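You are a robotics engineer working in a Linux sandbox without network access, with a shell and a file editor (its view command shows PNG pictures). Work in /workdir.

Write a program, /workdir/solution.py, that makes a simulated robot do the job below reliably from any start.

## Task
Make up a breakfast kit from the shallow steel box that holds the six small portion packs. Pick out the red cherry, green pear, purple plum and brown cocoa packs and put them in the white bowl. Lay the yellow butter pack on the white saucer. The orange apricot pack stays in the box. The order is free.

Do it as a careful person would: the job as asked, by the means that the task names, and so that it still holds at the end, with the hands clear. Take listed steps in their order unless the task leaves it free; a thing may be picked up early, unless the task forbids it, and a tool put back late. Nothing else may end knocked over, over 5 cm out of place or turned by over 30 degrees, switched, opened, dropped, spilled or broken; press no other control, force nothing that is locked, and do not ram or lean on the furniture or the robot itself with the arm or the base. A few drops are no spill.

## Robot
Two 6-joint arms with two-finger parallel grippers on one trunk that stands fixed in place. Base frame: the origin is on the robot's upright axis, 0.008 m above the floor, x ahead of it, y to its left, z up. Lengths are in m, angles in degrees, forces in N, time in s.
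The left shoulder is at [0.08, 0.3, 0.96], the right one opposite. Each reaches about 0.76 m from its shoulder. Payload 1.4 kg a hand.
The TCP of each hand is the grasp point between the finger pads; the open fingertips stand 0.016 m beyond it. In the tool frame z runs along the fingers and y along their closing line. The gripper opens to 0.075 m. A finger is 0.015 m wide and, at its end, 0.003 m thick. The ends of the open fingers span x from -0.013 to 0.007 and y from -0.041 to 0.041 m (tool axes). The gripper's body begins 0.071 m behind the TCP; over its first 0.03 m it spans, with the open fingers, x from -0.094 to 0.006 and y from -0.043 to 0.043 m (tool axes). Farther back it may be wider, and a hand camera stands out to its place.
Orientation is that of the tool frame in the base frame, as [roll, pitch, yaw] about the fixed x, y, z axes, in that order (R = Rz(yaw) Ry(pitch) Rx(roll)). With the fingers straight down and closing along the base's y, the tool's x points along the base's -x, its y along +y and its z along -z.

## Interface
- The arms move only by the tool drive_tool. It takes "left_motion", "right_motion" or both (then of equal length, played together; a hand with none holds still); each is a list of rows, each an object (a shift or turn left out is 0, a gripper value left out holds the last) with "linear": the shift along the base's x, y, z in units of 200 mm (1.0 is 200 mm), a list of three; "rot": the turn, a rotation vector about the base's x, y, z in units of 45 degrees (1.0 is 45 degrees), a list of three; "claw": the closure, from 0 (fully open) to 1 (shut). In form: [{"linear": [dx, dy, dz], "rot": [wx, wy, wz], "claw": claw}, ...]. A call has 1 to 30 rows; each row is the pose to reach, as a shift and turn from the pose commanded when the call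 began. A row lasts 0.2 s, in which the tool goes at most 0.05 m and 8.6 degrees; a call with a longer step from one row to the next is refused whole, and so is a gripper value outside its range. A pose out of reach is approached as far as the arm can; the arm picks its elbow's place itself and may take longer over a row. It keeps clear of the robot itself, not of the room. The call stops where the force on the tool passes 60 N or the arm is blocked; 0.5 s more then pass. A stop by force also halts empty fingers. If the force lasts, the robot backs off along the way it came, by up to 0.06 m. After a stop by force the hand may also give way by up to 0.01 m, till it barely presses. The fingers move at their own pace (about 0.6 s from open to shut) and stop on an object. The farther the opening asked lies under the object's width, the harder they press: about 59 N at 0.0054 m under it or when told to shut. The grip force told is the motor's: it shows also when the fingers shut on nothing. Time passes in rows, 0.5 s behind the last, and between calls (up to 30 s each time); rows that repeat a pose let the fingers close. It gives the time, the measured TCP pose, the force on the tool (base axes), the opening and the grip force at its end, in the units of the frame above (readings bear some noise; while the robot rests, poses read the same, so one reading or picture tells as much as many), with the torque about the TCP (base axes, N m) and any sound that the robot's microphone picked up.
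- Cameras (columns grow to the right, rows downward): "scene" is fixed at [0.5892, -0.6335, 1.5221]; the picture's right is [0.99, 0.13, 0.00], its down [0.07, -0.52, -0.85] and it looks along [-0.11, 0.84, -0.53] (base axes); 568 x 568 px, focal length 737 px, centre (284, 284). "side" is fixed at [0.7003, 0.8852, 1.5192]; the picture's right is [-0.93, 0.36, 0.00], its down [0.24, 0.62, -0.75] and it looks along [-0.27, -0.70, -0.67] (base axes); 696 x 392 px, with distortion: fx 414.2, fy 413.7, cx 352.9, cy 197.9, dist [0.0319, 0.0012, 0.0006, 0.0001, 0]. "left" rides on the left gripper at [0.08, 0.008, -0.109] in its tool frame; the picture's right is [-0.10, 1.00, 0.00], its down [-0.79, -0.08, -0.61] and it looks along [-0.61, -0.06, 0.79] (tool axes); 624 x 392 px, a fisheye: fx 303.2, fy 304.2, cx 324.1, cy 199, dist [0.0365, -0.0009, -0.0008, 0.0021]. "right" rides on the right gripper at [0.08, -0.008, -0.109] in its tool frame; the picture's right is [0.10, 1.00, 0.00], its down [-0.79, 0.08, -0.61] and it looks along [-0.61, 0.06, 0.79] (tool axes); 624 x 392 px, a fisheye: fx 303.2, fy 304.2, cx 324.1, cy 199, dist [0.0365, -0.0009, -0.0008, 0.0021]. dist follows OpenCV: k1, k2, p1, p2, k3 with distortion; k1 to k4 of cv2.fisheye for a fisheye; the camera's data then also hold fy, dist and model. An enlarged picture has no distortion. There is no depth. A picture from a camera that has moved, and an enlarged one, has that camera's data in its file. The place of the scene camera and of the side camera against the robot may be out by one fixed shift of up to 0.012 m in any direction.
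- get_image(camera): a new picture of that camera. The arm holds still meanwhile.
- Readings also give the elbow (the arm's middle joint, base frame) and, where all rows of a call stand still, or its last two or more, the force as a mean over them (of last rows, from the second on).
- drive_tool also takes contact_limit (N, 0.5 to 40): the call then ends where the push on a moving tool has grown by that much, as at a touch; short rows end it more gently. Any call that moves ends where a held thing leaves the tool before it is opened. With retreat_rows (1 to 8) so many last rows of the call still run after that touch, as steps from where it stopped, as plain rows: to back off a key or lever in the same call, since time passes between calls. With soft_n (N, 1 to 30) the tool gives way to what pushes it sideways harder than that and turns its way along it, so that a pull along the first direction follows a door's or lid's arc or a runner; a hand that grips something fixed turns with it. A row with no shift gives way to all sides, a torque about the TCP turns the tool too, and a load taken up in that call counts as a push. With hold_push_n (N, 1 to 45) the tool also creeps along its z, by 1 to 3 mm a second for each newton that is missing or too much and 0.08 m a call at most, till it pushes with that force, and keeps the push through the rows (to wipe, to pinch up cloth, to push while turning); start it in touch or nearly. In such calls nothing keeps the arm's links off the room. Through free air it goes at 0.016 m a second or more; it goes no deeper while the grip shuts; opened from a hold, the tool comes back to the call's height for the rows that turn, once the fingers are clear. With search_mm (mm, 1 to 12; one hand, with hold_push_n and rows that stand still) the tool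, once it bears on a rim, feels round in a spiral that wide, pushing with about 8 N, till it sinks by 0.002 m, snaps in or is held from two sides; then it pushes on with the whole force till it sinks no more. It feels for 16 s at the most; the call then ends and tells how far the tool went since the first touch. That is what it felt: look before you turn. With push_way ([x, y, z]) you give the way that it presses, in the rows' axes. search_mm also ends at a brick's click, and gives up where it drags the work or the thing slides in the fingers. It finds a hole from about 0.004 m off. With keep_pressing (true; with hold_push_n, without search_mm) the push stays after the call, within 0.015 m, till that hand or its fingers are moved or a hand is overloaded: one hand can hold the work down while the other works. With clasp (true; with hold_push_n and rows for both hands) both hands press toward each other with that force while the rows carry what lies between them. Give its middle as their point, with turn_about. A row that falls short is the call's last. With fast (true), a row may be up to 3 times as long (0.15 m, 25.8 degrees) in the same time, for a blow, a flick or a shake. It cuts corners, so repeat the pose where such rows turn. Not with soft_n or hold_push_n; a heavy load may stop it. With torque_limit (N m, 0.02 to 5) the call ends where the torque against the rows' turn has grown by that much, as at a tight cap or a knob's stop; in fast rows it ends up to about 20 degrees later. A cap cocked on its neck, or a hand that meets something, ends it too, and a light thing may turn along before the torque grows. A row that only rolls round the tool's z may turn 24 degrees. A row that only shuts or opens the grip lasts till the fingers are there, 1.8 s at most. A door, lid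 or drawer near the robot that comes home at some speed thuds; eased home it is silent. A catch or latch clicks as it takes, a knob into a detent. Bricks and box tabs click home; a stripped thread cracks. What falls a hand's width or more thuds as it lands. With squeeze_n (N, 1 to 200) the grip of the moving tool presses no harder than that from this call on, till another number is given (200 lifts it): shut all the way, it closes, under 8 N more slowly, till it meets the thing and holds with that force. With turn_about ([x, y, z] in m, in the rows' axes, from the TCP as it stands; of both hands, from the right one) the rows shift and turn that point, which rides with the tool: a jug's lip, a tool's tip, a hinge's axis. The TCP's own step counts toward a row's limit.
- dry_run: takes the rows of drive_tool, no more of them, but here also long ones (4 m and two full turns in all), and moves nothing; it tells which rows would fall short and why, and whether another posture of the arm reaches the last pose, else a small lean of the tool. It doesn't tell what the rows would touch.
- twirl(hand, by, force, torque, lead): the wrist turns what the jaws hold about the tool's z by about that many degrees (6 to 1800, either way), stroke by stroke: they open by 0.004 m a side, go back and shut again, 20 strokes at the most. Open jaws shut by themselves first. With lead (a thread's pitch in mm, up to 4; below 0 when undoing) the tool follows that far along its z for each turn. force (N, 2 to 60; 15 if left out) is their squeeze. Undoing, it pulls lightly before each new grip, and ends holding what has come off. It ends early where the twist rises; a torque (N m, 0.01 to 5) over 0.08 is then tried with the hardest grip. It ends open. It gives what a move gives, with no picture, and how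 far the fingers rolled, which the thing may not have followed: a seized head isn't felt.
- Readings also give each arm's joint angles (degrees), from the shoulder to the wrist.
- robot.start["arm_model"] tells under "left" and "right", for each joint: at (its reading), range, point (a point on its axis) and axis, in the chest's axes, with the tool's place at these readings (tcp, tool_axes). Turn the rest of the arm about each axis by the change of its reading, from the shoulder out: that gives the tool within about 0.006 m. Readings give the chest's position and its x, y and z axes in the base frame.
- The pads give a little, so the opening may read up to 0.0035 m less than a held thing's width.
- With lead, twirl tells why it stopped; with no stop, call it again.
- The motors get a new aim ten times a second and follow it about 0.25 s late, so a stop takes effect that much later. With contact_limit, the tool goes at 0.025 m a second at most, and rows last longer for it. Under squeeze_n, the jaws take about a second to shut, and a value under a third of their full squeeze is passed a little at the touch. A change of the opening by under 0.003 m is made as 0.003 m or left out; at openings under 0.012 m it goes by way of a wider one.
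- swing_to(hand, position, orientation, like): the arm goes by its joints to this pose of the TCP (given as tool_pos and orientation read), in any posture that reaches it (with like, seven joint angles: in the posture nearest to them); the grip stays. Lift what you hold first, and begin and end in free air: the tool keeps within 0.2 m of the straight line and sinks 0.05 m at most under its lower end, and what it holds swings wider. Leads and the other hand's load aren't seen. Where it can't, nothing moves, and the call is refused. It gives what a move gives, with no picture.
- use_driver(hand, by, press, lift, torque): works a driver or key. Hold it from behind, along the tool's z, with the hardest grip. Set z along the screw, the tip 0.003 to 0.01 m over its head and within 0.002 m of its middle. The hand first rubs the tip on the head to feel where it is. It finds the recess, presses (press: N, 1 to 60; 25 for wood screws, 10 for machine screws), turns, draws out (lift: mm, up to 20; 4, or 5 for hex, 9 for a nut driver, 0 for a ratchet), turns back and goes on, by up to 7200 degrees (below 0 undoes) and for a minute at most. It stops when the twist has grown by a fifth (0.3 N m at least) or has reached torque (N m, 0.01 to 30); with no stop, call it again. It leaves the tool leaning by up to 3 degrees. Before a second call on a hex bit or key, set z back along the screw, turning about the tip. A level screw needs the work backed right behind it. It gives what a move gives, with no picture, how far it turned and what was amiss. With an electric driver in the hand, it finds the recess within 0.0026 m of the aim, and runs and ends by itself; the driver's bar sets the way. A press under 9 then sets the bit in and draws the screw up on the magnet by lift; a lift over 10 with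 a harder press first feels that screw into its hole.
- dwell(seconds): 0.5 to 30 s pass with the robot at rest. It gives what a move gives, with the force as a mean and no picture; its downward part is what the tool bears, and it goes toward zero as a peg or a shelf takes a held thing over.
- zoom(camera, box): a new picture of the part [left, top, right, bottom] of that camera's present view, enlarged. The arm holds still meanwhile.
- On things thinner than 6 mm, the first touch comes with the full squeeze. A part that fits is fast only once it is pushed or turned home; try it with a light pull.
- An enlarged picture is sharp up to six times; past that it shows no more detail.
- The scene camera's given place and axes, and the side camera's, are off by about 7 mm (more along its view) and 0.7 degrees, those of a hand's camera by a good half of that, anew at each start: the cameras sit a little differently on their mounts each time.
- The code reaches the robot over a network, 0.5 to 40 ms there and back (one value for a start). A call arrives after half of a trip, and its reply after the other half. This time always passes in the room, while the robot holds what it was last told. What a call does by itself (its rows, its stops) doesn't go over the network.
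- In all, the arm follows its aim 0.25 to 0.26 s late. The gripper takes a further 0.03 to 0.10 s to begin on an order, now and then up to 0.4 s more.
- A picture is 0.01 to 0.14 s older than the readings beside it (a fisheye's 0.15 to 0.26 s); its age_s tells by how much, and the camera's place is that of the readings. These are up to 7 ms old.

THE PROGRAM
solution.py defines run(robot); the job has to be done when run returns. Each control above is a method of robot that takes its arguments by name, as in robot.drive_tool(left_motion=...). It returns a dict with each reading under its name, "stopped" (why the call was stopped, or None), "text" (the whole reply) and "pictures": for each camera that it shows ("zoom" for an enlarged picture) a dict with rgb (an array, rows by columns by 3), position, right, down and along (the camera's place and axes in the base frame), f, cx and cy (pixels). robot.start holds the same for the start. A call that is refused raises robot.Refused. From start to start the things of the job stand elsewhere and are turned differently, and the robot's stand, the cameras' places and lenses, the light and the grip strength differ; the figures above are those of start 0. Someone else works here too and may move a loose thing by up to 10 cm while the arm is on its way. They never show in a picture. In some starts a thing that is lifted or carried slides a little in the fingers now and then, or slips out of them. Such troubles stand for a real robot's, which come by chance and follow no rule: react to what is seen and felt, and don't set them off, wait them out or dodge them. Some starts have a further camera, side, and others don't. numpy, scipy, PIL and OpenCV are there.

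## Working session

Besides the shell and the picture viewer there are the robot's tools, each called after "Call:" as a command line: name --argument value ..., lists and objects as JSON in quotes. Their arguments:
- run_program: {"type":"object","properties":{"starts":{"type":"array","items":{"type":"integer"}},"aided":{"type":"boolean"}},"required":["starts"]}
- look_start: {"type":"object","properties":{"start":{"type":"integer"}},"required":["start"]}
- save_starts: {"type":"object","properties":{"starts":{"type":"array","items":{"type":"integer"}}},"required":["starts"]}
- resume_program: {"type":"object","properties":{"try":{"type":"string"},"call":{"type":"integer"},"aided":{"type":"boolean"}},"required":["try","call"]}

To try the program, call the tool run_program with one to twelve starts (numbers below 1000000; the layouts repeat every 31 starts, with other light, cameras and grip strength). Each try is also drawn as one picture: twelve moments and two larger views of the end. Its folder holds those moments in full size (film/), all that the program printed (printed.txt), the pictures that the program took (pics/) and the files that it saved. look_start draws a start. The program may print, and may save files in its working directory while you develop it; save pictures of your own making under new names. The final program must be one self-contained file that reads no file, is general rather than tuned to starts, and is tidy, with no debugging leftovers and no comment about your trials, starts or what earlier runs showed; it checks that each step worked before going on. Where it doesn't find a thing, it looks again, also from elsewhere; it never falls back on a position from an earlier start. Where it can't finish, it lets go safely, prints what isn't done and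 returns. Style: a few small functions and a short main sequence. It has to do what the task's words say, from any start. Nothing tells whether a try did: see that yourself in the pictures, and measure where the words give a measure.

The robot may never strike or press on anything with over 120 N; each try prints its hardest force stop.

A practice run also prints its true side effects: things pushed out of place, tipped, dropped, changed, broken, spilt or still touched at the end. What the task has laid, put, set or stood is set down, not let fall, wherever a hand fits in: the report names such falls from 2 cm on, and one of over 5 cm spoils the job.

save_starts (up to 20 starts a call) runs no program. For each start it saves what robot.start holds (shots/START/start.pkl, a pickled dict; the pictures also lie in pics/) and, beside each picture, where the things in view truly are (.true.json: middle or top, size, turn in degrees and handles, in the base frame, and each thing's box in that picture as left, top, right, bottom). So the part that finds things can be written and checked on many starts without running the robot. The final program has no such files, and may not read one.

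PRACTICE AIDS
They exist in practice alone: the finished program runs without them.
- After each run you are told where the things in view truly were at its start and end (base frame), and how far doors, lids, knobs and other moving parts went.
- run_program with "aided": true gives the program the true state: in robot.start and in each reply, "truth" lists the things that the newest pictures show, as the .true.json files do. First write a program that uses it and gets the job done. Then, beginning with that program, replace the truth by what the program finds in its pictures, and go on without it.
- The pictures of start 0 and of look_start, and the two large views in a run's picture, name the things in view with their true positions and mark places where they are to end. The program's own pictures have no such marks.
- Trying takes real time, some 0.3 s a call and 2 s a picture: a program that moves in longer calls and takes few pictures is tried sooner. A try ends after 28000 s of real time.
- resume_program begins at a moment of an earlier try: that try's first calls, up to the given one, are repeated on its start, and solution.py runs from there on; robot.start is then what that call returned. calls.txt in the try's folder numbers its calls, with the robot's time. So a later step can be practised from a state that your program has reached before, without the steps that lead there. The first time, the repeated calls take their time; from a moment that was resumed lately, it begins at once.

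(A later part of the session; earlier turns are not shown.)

View /workdir/my/a.png

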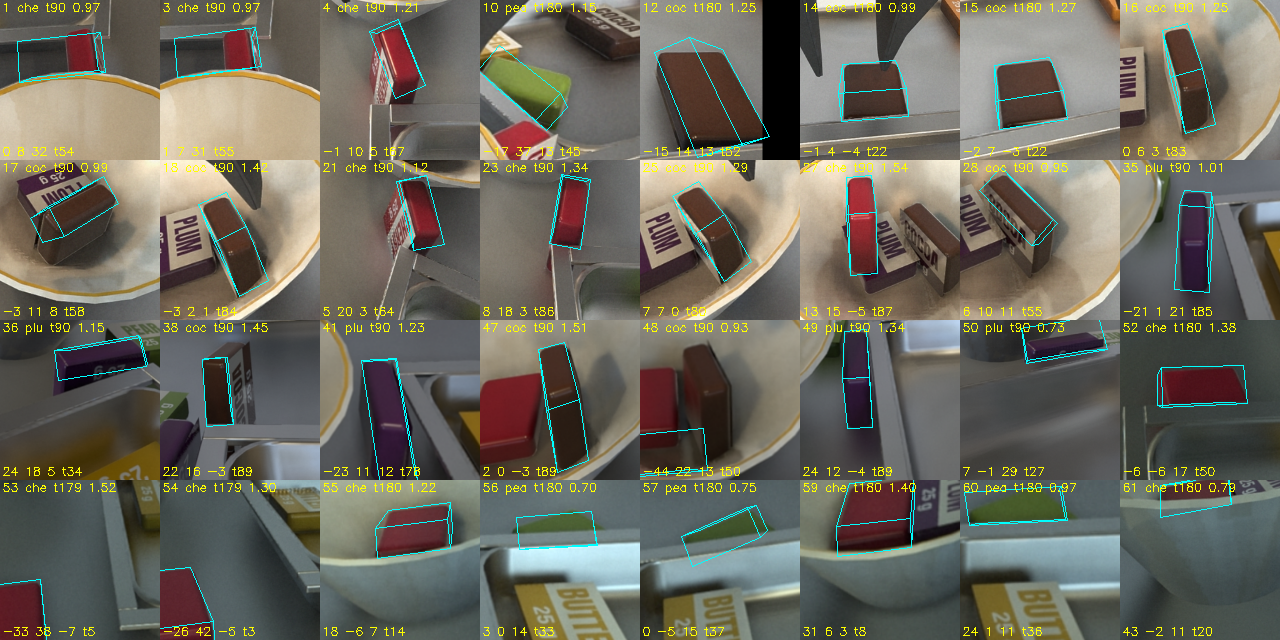

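```bash
cd /workdir && ls my && wc -l my/core.py my/arm.py my/job.py my/body.py && cat my/core.py
```

```text
a.png
arm.py
arm_old.py
b.png
b.sh
base.py
bi.sh
body.py
box.pkl
build.py
core.py
dev.py
ds.py
e2.py
e3.py
ev.py
inject.py
job.py
kin.py
labels.txt
lib.py
m0.png
m1.png
m2.png
mont.py
plan.py
t1.py
t10.py
t11.py
t12.py
t13.py
t14.py
t15.py
t16.py
t17.py
t18.py
t19.py
t2.py
t20.py
t21.py
t22.py
t23.py
t24.py
t25.py
t26.py
t27.py
t28.py
t29.py
t3.py
t30.py
t31.py
t32.py
t33.py
t4.py
t5.py
t6.py
t7.py
t8.py
t9.py
tmpl.pkl
tmpl.py
tmpl2.py
tr.sh
truth.py
vis.py
  364 my/core.py
  143 my/arm.py
  465 my/job.py
   63 my/body.py
 1035 total
"""Breakfast kit: four portion packs go into the bowl, the butter pack onto the saucer.

The fixed cameras give a first map of packs, box and dishes. The hand camera measures each thing
again just before it is used, and the printed lids also show how the hand truly stands.
"""
import base64
import zlib
from contextlib import contextmanager
from itertools import product

import cv2
import numpy as np
from scipy.ndimage import gaussian_filter1d
from scipy.signal import fftconvolve
from scipy.spatial.transform import Rotation

JOB = {"cherry": "bowl", "pear": "bowl", "plum": "bowl", "cocoa": "bowl", "butter": "saucer"}
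INK = {"cherry": (0.74, 0.19, 0.25), "pear": (0.54, 0.67, 0.25), "plum": (0.40, 0.21, 0.44),
       "cocoa": (0.39, 0.26, 0.20), "butter": (0.84, 0.67, 0.16), "apricot": (0.97, 0.61, 0.15)}
# The print on the six lids, one bit a pixel, in the order of INK.
PRINT = (
@PRINT@)
LID = dict(zip(INK, np.unpackbits(np.frombuffer(zlib.decompress(base64.b64decode(PRINT)), "u1"))
               .reshape(6, 72, 96).astype("f4")))

# Usual sizes in metres; the pictures give the actual ones.
PACK = np.array([0.0443, 0.0333, 0.0145])
BOX, BOX_RIM, BOX_FLOOR = np.array([0.265, 0.162, 0.030]), 0.0095, 0.004
DISH_RADIUS = {"bowl": 0.069, "saucer": 0.0655}
DISH_HEIGHT = {"bowl": 0.057, "saucer": 0.019}
DISH_FLAT = {"bowl": 0.5, "saucer": 0.6}
DISH_INSIDE = {"bowl": 0.85, "saucer": 0.7}
DISH_FLOOR = {"bowl": 0.014, "saucer": 0.009}

SHOULDER, SHOULDER_OFFSET = np.array([0.06, 0.3, 0.96]), 0.02
LINKS, FOREARM_BEND, LONGEST_SPAN = np.array([0.264, 0.2523, 0.074]), 13.76, 0.511
DEAD_BAND, TRUST_IN_READING = np.array([0.2, 0.8, 0.5, 0.35, 0.25, 0.3]), np.array([0.3, 0.3, 0.15])
WRIST_TO_TCP = np.array([0.0441, 0, 0.1663])
FINGERTIP, HAND_CAMERA = np.array([0.005, 0, 0.016]), np.array([0.08, 0, -0.109])
LEVEL_TOOL = np.array([[0, 0, 1.0], [0, 1, 0], [-1, 0, 0]])
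FULL_GAP, SQUEEZE = 0.075, 5
AT_FINGERTIPS = [170, 0, 480, 250]
TRAVEL_HEIGHT, CLEARANCE = 0.085, 0.022
UP = np.array([0, 0, 1.0])


class Setback(Exception):
    """A step didn't work out; the pack has to be looked for and taken anew."""


def trace(*a): pass

# ---------------------------------------------------------------- geometry

def rot(axes, *degrees):
    angles = np.stack(np.broadcast_arrays(*degrees), -1)
    turns = Rotation.from_euler(axes, angles.reshape(-1, len(axes)), degrees=True)
    return turns.as_matrix().reshape(angles.shape[:-1] + (3, 3))


def frame(R=np.eye(3), p=(0, 0, 0)):
    T = np.eye(4)
    T[:3, :3], T[:3, 3] = R, p
    return T


def apply(T, points):
    return points @ T[:3, :3].T + T[:3, 3]


def rotvec(R):
    return Rotation.from_matrix(R).as_rotvec(degrees=True)


def turn(vector):
    return Rotation.from_rotvec(vector, degrees=True).as_matrix()


def between(A, B, share):
    return frame(turn(share * rotvec(B[:3, :3] @ A[:3, :3].T)) @ A[:3, :3], A[:3, 3] + share * (B - A)[:3, 3])


def heading(vector):
    return np.degrees(np.arctan2(vector[..., 1], vector[..., 0]))


def slope_of(vector):
    """The angle from straight down."""
    return np.degrees(np.arctan2(np.hypot(*vector[:2]), -vector[2]))


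def way(degrees):
    return rot("Z", degrees)[..., 0]


def levelled(T):
    return frame(rot("Z", heading(T[:3, 0])), T[:3, 3])


def along_ray(eye, point, height):
    return eye + (point - eye) * (height - eye[2]) / (point[..., 2:] - eye[2])


def tool_axes(azimuth, tilt, lean=0):
    """Fingers tilted from straight down toward the azimuth, with the camera behind them."""
    return rot("ZXY", azimuth, lean, 90 - tilt) @ LEVEL_TOOL


def combinations(*ranges):
    return [a.ravel() for a in np.meshgrid(*ranges, indexing="ij")]


def block(size, counts=(3, 3, 2)):
    return np.stack(combinations(*[np.linspace(-s / 2, s / 2, n) for s, n in zip(size, counts)]), -1)


def grid(columns, rows, step):
    x, y = np.meshgrid(np.arange(columns) - (columns - 1) / 2, (rows - 1) / 2 - np.arange(rows))
    return np.stack([x, y, 0 * x], -1) * step


def blur(image, sigma):
    return cv2.GaussianBlur(image, (0, 0), sigma)


def finger_thickness(from_tip):
    return np.interp(from_tip, [0, 0.027, 0.069], [0.003, 0.008, 0.026])


def hand_points(gap):
    """Points on fingers, body and camera, in the tool frame."""
    near, far = np.r_[0:0.04:0.005, 0.04:0.08:0.008], np.r_[0:0.04:0.01]
    finger = FINGERTIP + [0, gap / 2, 0] + np.r_[
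        np.c_[0 * near, finger_thickness(near), -near],
        np.c_[-0.011 - 0.85 * far, 0.003 + 0.1 * far, -far], [[0, 0, 0], [-0.011, 0, 0]]]
    body = block([0.11, 0.1, 0.04], (2, 5, 3)) + [-0.044, 0, -0.08]
    stick = np.linspace([0.015, 0, -0.11], [0.075, 0, -0.11], 7)
    camera = block([0.03, 0.044, 0.03], (3, 3, 3)) @ rot("Y", -37.7).T + [0.0885, 0, -0.12]
    return np.r_[finger, finger * [1, -1, 1], body, stick, camera]


# ---------------------------------------------------------------- pictures

class View:
    """A picture with the pose of its camera."""

    def __init__(self, picture, correction=np.eye(4)):
        self.lens = picture
        self.rgb = picture["rgb"].astype("f4")
        self.pale = self.rgb.min(2)
        axes = np.c_[picture["right"], picture["down"], picture["along"]]
        self.pose = correction @ frame(Rotation.from_matrix(axes).as_matrix(), picture["position"])

    @property
    def eye(self):
        return self.pose[:3, 3]

    def pixel(self, points):
        lens, d = self.lens, (points - self.eye) @ self.pose[:3, :3]
        off_axis = np.hypot(d[..., 0], d[..., 1]) + 1e-9
        if lens.get("model") == "fisheye":
            r, terms = np.arctan2(off_axis, d[..., 2]), lens["dist"][::-1]
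        else:
            r, terms = off_axis / np.maximum(d[..., 2], 1e-3), lens.get("dist", [0, 0])[1::-1]
        r = r * np.polyval([*terms, 1], r * r)
        focal = [lens["f"], lens.get("fy", lens["f"])]
        return d[..., :2] * (r / off_axis)[..., None] * focal + [lens["cx"], lens["cy"]]

    def sample(self, image, points):
        at = np.clip(self.pixel(points) - 0.5, -9999, 9999).astype("f4")
        return cv2.remap(image, at[..., 0], at[..., 1], cv2.INTER_LINEAR, borderMode=cv2.BORDER_REPLICATE)

    def shows(self, points):
        at = self.pixel(points)
        return ((at > 0) & (at < self.rgb.shape[1::-1])).all(-1)

    def box_around(self, centre, radius):
        at = self.pixel(centre + radius * way(np.arange(0, 360, 20)))
        return np.clip([at.min(0), at.max(0)], 0, self.rgb.shape[1::-1]).astype(int).ravel().tolist()


def fit_lid(view, name, lid, scale):
    """Fits a lid's print to the picture: gives how well the word matches, the word, and the pose."""
    step, guess = PACK[0] * scale / 96, lid
    points, bits = grid(96, 72, step)[2:-2, 2:-2], LID[name][2:-2, 2:-2]
    prior = np.diag([0, 0, 10, 3, 3, 0, 0, 0, 0, 0])
    for sigma in np.repeat([5, 3, 2, 1.3], 3):
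        seen, model = blur(view.sample(view.pale, apply(lid, points)), sigma), blur(bits, sigma)
        light = np.stack([model, 1 + 0 * model, model * points[..., 0], model * points[..., 1]], -1).reshape(-1, 4)
        weight = np.ones(model.size)
        for _ in range(2):
            shade = np.linalg.lstsq(light * weight[:, None], seen.ravel() * weight, rcond=None)[0]
            gain = max(shade[0], 5)
            miss = (seen.ravel() - light @ shade) / gain
            weight = 1 / np.hypot(1, miss / 0.15)
        down, right = np.gradient((seen / gain + model) / 2, step)
        ray = points - apply(np.linalg.inv(lid), view.eye)
        slope = np.stack([right, -down, (down * ray[..., 1] - right * ray[..., 0]) / ray[..., 2]], -1)
        effect = np.c_[slope.reshape(-1, 3), np.cross(points, slope).reshape(-1, 3), light] * weight[:, None]
        drift = np.linalg.inv(guess) @ lid
        drift = np.r_[drift[:3, 3], np.radians(rotvec(drift[:3, :3])), np.zeros(4)]
        change = np.linalg.lstsq(np.r_[effect, prior], -np.r_[miss * weight, prior @ drift], rcond=None)[0]
        lid = lid @ frame(turn(np.degrees(change[3:6])), change[:3])
    matches = [(cv2.matchTemplate(seen[6:38, 4:-4], blur(LID[n], sigma)[8:40, 6:-6], cv2.TM_CCOEFF_NORMED).item(), n)
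               for n in LID]
    trace("lid", name, *max(matches), sorted(matches)[-2], lid[:3, 3], rotvec(lid[:3, :3] @ guess[:3, :3].T))
    return *max(matches), lid


def lid_guesses(view, plane, reach, scale):
    """Matches, names and rough poses of what looks most like lids in that plane, near its origin."""
    step = PACK[0] * scale / 32
    size = int(2 * reach / step) + 40
    points = apply(plane, grid(size, size, step))
    top = blur(view.sample(view.pale, points) * view.shows(points), 0.8)
    grain = np.random.default_rng(0).normal(0, 3, top.shape).astype("f4")
    prints = {n: blur(cv2.resize(LID[n], (33, 25), interpolation=cv2.INTER_AREA), 0.8)[1:-1, 1:-1] for n in LID}
    matches = {}
    for yaw in range(0, 360, 10):
        warp = cv2.getRotationMatrix2D(((size - 1) / 2,) * 2, -yaw, 1)
        turned = cv2.warpAffine(top, warp, top.shape) + grain
        for name, small in prints.items():
            match = np.pad(cv2.matchTemplate(turned, small, cv2.TM_CCOEFF_NORMED), [(11, 11), (15, 15)])
            matches[name, yaw] = cv2.warpAffine(match, warp, top.shape, flags=cv2.WARP_INVERSE_MAP)
    for match, at in peaks(np.max(list(matches.values()), 0), points, 12, 0.018):
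        name, yaw = max(matches, key=lambda key: matches[key][at])
        if match > 0.45:
            yield match, name, frame(plane[:3, :3] @ rot("Z", yaw), points[at])


def find_lids(view, guesses, scale):
    found = {}
    for _, name, guess in sorted(guesses, key=lambda guess: -guess[0])[:18]:
        if all(np.linalg.norm(guess[:3, 3] - lid[:3, 3]) > 0.012 for lid in found.values()):
            match, read, lid = fit_lid(view, name, guess, scale)
            if match > 0.55 and (read != name or match < 0.85):
                match, read, lid = fit_lid(view, read, lid, scale)
            if match > 0.8:
                found.setdefault(read, lid)
    return found


def ink_map(view, name, points):
    """How much each point has the pack's colour, from 0 to 1."""
    colour = view.sample(blur(view.rgb, 0.8), points) + 4
    colour /= np.median(view.rgb, (0, 1)) + 4
    tint = colour / colour.sum(-1, keepdims=True) - 1 / 3
    inks = {n: np.divide(ink, sum(ink)) - 1 / 3 for n, ink in INK.items()}
    strength = {n: tint @ ink / np.linalg.norm(ink) for n, ink in inks.items()}
    off_hue = np.arccos((strength[name] / (np.linalg.norm(tint, axis=-1) + 1e-6)).clip(-1, 1))
    share = (3 * strength[name] / np.linalg.norm(inks[name]) - 1).clip(0, 1) * np.exp(-(off_hue / 0.4) ** 4)
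    return (share * (strength[name] >= np.max(list(strength.values()), 0)) * view.shows(points)).astype("f4")


def colour_spots(view, name, centre, reach, count):
    """Middles of pack-sized patches of the pack's colour."""
    points = centre + grid(int(reach / 0.0015), int(reach / 0.0015), 0.003)
    ink = ink_map(view, name, points) * (np.linalg.norm(points - centre, axis=-1) < reach)
    return [points[at] for match, at in peaks(blur(ink, 4) - blur(ink, 10), points, count, 0.04) if match > 0.03]


def fit_body(view, name, spot, floors):
    """The pose in which a pack, resting on any face, best covers its colour; None if none does."""
    if slope_of(spot - view.eye) > 68:
        return None
    step, fits = 0.0015, []
    ink = ink_map(view, name, spot + grid(101, 101, step))
    for floor, face in product(floors, rot("XY", [180, 90, 0], [0, 0, 90])):
        middle = along_ray(view.eye, spot, floor + np.abs(face[2]) @ PACK / 2)
        for R in rot("Z", np.arange(0, 180, 7.5)) @ face:
            corners = along_ray(view.eye, middle + block(PACK, (2, 2, 2)) @ R.T, spot[2]) - spot
            outline = cv2.convexHull(np.rint(corners[:, :2] * [1, -1] / step + 35).astype("i4"))
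            mask = cv2.fillConvexPoly(np.zeros((71, 71), "f4"), outline, 1)
            _, cover, _, (i, j) = cv2.minMaxLoc(cv2.matchTemplate(ink - 0.4, mask, cv2.TM_CCORR))
            shift = np.array([i - 15, 15 - j, 0]) * step * (view.eye - middle)[2] / (view.eye - spot)[2]
            fits.append((cover, cover + 0.4 * mask.sum(), frame(R, middle + shift)))
    cover, inside, pose = max(fits, key=lambda fit: fit[0])
    trace("body", name, cover, inside / (ink.sum() + 1), pose[:3, 3], rotvec(pose[:3, :3]))
    return pose if cover > 0 and inside > 0.5 * ink.sum() else None


def peaks(response, points, count, apart):
    response = response.copy()
    for _ in range(count):
        best = np.unravel_index(response.argmax(), response.shape)
        yield response[best], best
        response[np.linalg.norm(points - points[best], axis=-1) < apart] = -np.inf


def fit_box(view, centre, yaw):
    """How sharply the rim's edges show at that yaw, and the pose at which the rim has its true size."""
    grey, axes = np.log(view.rgb.mean(2) + 10), rot("Z", yaw).T
    scales, shifts = np.arange(0.94, 1.06, 0.002), np.arange(-0.035, 0.035, 0.0004)
    scores, across = [], np.arange(-0.18, 0.18, 0.0004)
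    for i in (0, 1):
        along = np.linspace(-1, 1, 60)[:, None] * axes[1 - i] * (BOX[1 - i] / 2 - 0.025)
        profiles = view.sample(grey, centre + across[:, None, None] * axes[i] + along).reshape(-1, 4, 15).mean(2)
        sharp = gaussian_filter1d(np.abs(profiles - gaussian_filter1d(profiles, 3, axis=0)), 1.5, axis=0)
        lines = np.outer([1, -1], BOX[i] / 2 - np.array([0, 0.5, 1]) * BOX_RIM).ravel() / scales[:, None, None]
        scores.append(np.interp(shifts[:, None] + lines, across, (sharp / (sharp + 0.03)).mean(1)) @ np.tile([1, -1, 1], 2))
    total = np.max(scores, 2).sum(0) / 8
    best = total.argmax()
    middle = centre + shifts[np.argmax(scores, 2)[:, best]] @ axes[:2]
    return total[best], frame(axes.T, view.eye + (middle - view.eye) * scales[best])


def find_circles(view, centre, reach, radii, count):
    """Middles of the clearest circles with one of the radii."""
    size = int(2 * (reach + max(radii)) / 0.003)
    points, ring = centre + grid(size, size, 0.003), np.exp(2j * np.pi * np.arange(150) / 150)
    down, right = np.gradient(blur(np.log(view.sample(view.rgb, points) + 10), 0.9), axis=(0, 1))
    edges = ((right - 1j * down) ** 2).sum(-1)
    edges, responses = edges / (np.abs(edges) + 0.001) * view.shows(points), []
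    for radius in radii:
        kernel = np.zeros((61, 61), complex)
        np.add.at(kernel, tuple(30 + np.rint(np.array([ring.imag, -ring.real]) * radius / 0.003).astype(int)), ring ** -2)
        responses.append(fftconvolve(edges, kernel / len(ring), "same").real)
    return [points[at] for match, at in peaks(np.max(responses, 0), points, count, 0.03) if match > 0.2]


def fit_rim(view, centre, radius):
    """Fits the coloured line on a white dish's rim: (centre, radius, the line's warmth) or None."""
    angle = np.arange(0, 360, 3.0)
    out, a = way(angle), np.radians(angle)
    terms = np.c_[np.cos(a), np.sin(a), 1 + 0 * a, np.cos(2 * a), np.sin(2 * a)]
    shape, pale = np.array([0, 0, radius, 0, 0]), np.log(view.pale + 10)
    for width in (0.014, 0.009, 0.005, 0.003):
        radii = (terms @ shape)[:, None] + np.arange(-width, width, 0.0004)
        ring = centre + out[:, None] * radii[..., None]
        drop = view.sample(pale, ring - 0.001 * out[:, None]) - view.sample(pale, ring + 0.001 * out[:, None])
        first = (drop / np.maximum(drop.max(1, keepdims=True), 0.15)).clip(0, 0.5) - np.linspace(0, 0.1, drop.shape[1])
        at = np.arange(len(a)), first.argmax(1)
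        edge, clear = radii[at], (drop[at] > 0.07) & view.shows(ring[at])
        for spread in (0.004, 0.002, 0.001, 0.001):
            weight = clear / (1 + ((terms @ shape - edge) / max(spread, width / 5)) ** 2)
            shape = np.linalg.lstsq(np.r_[terms * weight[:, None], np.diag([0, 0, 0.2, 1, 1])],
                                    np.r_[edge * weight, 0, 0, 0.2 * radius, 0, 0], rcond=None)[0]
    good = clear & (np.abs(terms @ shape - edge) < 0.0015)
    if good.mean() < 0.3:
        return None
    line, inside = (view.sample(view.rgb, (centre + out * (edge + d)[:, None])[None, good])[0] + 5
                    for d in (0.0013, -0.003))
    warmth = np.mean(np.log(line / inside) @ [1, 0, -1])
    trace("rim", centre + [*shape[:2], 0], shape[2:] * 1000, good.mean(), warmth, np.median(inside, 0))
    return centre + [*shape[:2], 0], shape[2], warmth


def mount_error(view, tool, gap):
    """How clearly the dark fingertips show, and the camera's shift that puts them where they are."""
    corners = FINGERTIP + [[0, 0.0078, -0.027], [0, 0.003, 0], [0, 0, 0], [-0.011, 0, 0], [-0.031, 0, -0.024]]
    edges = [(a + (b - a) * t, b - a) for a, b, n in zip(corners, corners[1:], (12, 3, 5, 8))
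             for t in np.linspace(0.1, 0.9, n)]
    points, along = np.swapaxes(edges, 0, 1)
    points = points + [0, gap / 2, 0]
    points, along = apply(tool, np.r_[points, points * [1, -1, 1]]), np.r_[along, along * [-1, 1, -1]] @ tool[:3, :3].T
    out = np.cross(points - view.eye, along)
    out *= 0.0006 / np.linalg.norm(out, axis=1, keepdims=True)
    image, best = np.log(blur(view.rgb.mean(2), 1) + 10), np.zeros(3)
    for size, counts in (([0.02, 0.02, 0.036], (21, 21, 37)), ([0.0025, 0.0025, 0.004], (11, 11, 17))):
        shifts = best + block(size, counts) @ view.pose[:3, :3].T
        at = points - shifts[:, None]
        contrast = np.tanh((view.sample(image, at + out) - view.sample(image, at - out)) / 0.25).mean(1)
        best = shifts[contrast.argmax()]
    return contrast.max(), best @ tool[:3, :3]
```

```bash
cd /workdir && cat my/arm.py
```

```text
# ---------------------------------------------------------------- the arm

def overreach(q, span):
    """About how far a pose lies too far out for the elbow or for the wrist, which bends less when it is rolled."""
    bend = q[..., 3] - np.interp(np.abs(q[..., 5]), [30, 60], [85, 77])
    return np.maximum(span - LONGEST_SPAN, 0.002 * bend).clip(0)


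class Arm:
    """One arm. Its pose is the reading, turned by the skew that its camera has measured."""

    def __init__(self, robot, hand):
        self.robot, self.hand, self.reading = robot, hand, robot.start
        self.shoulder = SHOULDER * [1, 1 if hand == "left" else -1, 1]
        self.skew, self.mount, self.mount_clarity = np.eye(3), np.zeros(3), 0.4
        self.home, self.aim, self.lead, self.load = self.pose, self.pose, np.zeros(6), None

    @property
    def pose(self):
        R = rot("xyz", *self.reading[self.hand + "_orientation"])
        return frame(self.skew @ R, self.reading[self.hand + "_tool_pos"])

    @property
    def gap(self):
        return self.reading[self.hand + "_grip_width"]

    def points(self):
        return np.r_[hand_points(self.gap), np.zeros((0, 3)) if self.load is None else self.load]

    def joints(self, R, p):
        """Joint angles for tool poses, and the span from shoulder to wrist that they need."""
        R = self.skew.T @ R
        wrist = p - R @ WRIST_TO_TCP - self.shoulder
        M = rot("Z", -heading(wrist)) @ R @ LEVEL_TOOL.T
        pitch = np.arctan2(-M[..., 2, 0], M[..., 0, 0])
        yaw, roll = np.arcsin(M[..., 1, 0].clip(-1, 1)), np.arctan2(-M[..., 1, 2], M[..., 1, 1])
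        upper, fore, last = LINKS
        z = np.hypot(wrist[..., 0], wrist[..., 1]) - SHOULDER_OFFSET - 1j * wrist[..., 2] - last * np.exp(1j * pitch)
        elbow = np.arccos(((abs(z) ** 2 - upper ** 2 - fore ** 2) / (2 * upper * fore)).clip(-1, 1))
        lift = np.angle(z) - np.angle(upper + fore * np.exp(1j * elbow))
        bend = pitch - lift - elbow - np.radians(FOREARM_BEND)
        return np.stack([heading(wrist), *np.degrees([lift, elbow, bend, yaw, roll])], -1), abs(z)

    def angles(self, pose):
        return self.joints(pose[:3, :3], pose[:3, 3])[0]

    def pose_at(self, q):
        pitches = np.cumsum(q[1:4]) + [0, 0, FOREARM_BEND]
        z = SHOULDER_OFFSET + LINKS @ np.exp(1j * np.radians(pitches))
        R = rot("Z", q[0]) @ rot("YZX", pitches[2], q[4], q[5]) @ LEVEL_TOOL
        return frame(self.skew @ R, self.shoulder + way(q[0]) * z.real - UP * z.imag + R @ WRIST_TO_TCP)

    def strain(self, R, p):
        """A cost for tool poses: 0 within easy reach, infinite out of reach."""
        q, span = self.joints(R, p)
        possible = (np.abs(q[..., [0, 3, 4, 5]]) < [100, 82, 75, 110]).all(-1) & (overreach(q, span) == 0)
        return np.where(possible, np.maximum(span - 0.495, 0) / 0.016, np.inf)

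    def above(self, pose, height):
        """The pose raised by that much, and drawn in as far as the reach demands."""
        R, p = pose[:3, :3], pose[:3, 3] + height * UP
        for _ in range(8):
            q, span = self.joints(R, p)
            p = p - way(q[0]) * overreach(q, span)
        return frame(R, p)

    def clear_of(self, pose, level):
        return self.above(pose, max(level - apply(pose, self.points())[:, 2].min(), 0))

    def path(self, start, goal):
        steps = int(max(np.linalg.norm(goal[:3, 3] - start[:3, 3]) / 0.025,
                        np.linalg.norm(rotvec(goal[:3, :3] @ start[:3, :3].T)) / 4)) + 2
        return [self.pose_at(q) for q in np.linspace(self.angles(start), self.angles(goal), steps + 1)[1:]]

    def led(self, q):
        """The aim, as the robot reads poses, that pulls the joints to these angles against their friction."""
        pose = self.pose_at(q + self.lead)
        return frame(self.skew.T @ pose[:3, :3], pose[:3, 3])

    def play(self, aims, gap):
        """One call. The aim that it leaves is put right by the reading: a little each time, fully after a stop."""
        claw = {} if gap is None else {"claw": float(1 - min(gap / FULL_GAP, 1))}
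        rows = [{"linear": ((T - self.aim)[:3, 3] / 0.2).tolist(),
                 "rot": (rotvec(T[:3, :3] @ self.aim[:3, :3].T) / 45).tolist(), **claw} for T in aims]
        self.reading = self.robot.drive_tool(**{self.hand + "_motion": rows + rows[-1:]}, squeeze_n=SQUEEZE)
        stopped = self.reading["stopped"]
        self.lead = self.lead * (not stopped)
        trace("drive", self, aims[-1])
        fell_short = stopped or "out of reach" in self.reading["text"]
        self.aim = between(aims[-1], self.led(self.angles(self.pose)), 1 if fell_short else TRUST_IN_READING)
        if stopped:
            raise Setback(stopped)

    def drive(self, poses, gap=None):
        """Goes through the poses; the first row takes up the slack of the joints."""
        for first in range(0, len(poses), 28):
            q, aims = self.angles(self.pose), []
            for pose in poses[first:first + 28]:
                q, step = self.angles(pose), self.angles(pose) - q
                self.lead = (self.lead + 10 * step).clip(-DEAD_BAND, DEAD_BAND)
                aims.append(self.led(q))
            self.play([between(self.aim, aims[0], 0.5), *aims], gap)

    def move(self, goal, gap=None):
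        self.drive(self.path(self.pose, goal), gap)

    def travel(self, goal, level, gap=None):
        """Goes up to the level, across, and down to the goal; straight there if it is about underneath."""
        offset = goal - self.pose
        if np.linalg.norm(offset[:2, 3]) < max(0.012, -offset[2, 3] / 2) and np.abs(offset[:3, :3]).max() < 0.15:
            return self.move(goal, gap)
        if apply(self.pose, self.points())[:, 2].min() < level - 0.008:
            self.move(self.clear_of(self.pose, level))
        over = self.clear_of(goal, level)
        self.drive([self.clear_of(T, level) for T in self.path(self.pose, over)], gap)
        if over[2, 3] > goal[2, 3]:
            self.move(goal)

    def withdraw(self):
        if np.linalg.norm((self.pose - self.home)[:2, 3]) > 0.02:
            self.travel(self.clear_of(self.home, SHOULDER[2]), SHOULDER[2])

    def set_gap(self, gap):
        self.play([self.aim] * 7, gap)

    def look(self, box=None):
        picture = take_picture(self.robot, self.hand, box)
        tool = self.pose
        about_tcp = frame(self.skew, tool[:3, 3] - self.skew @ tool[:3, 3])
        if self.mount_clarity < 0.85 and self.load is None and box == AT_FINGERTIPS:
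            clarity, mount = mount_error(View(picture, about_tcp), tool, self.gap)
            trace("mount", clarity, mount * 1000)
            if clarity > self.mount_clarity:
                self.mount_clarity, self.mount = clarity, mount
        return View(picture, frame(p=tool[:3, :3] @ self.mount) @ about_tcp)


def take_picture(robot, camera, box=None):
    if box is None:
        return robot.get_image(camera=camera)["pictures"][camera]
    return robot.zoom(camera=camera, box=box)["pictures"]["zoom"]
```

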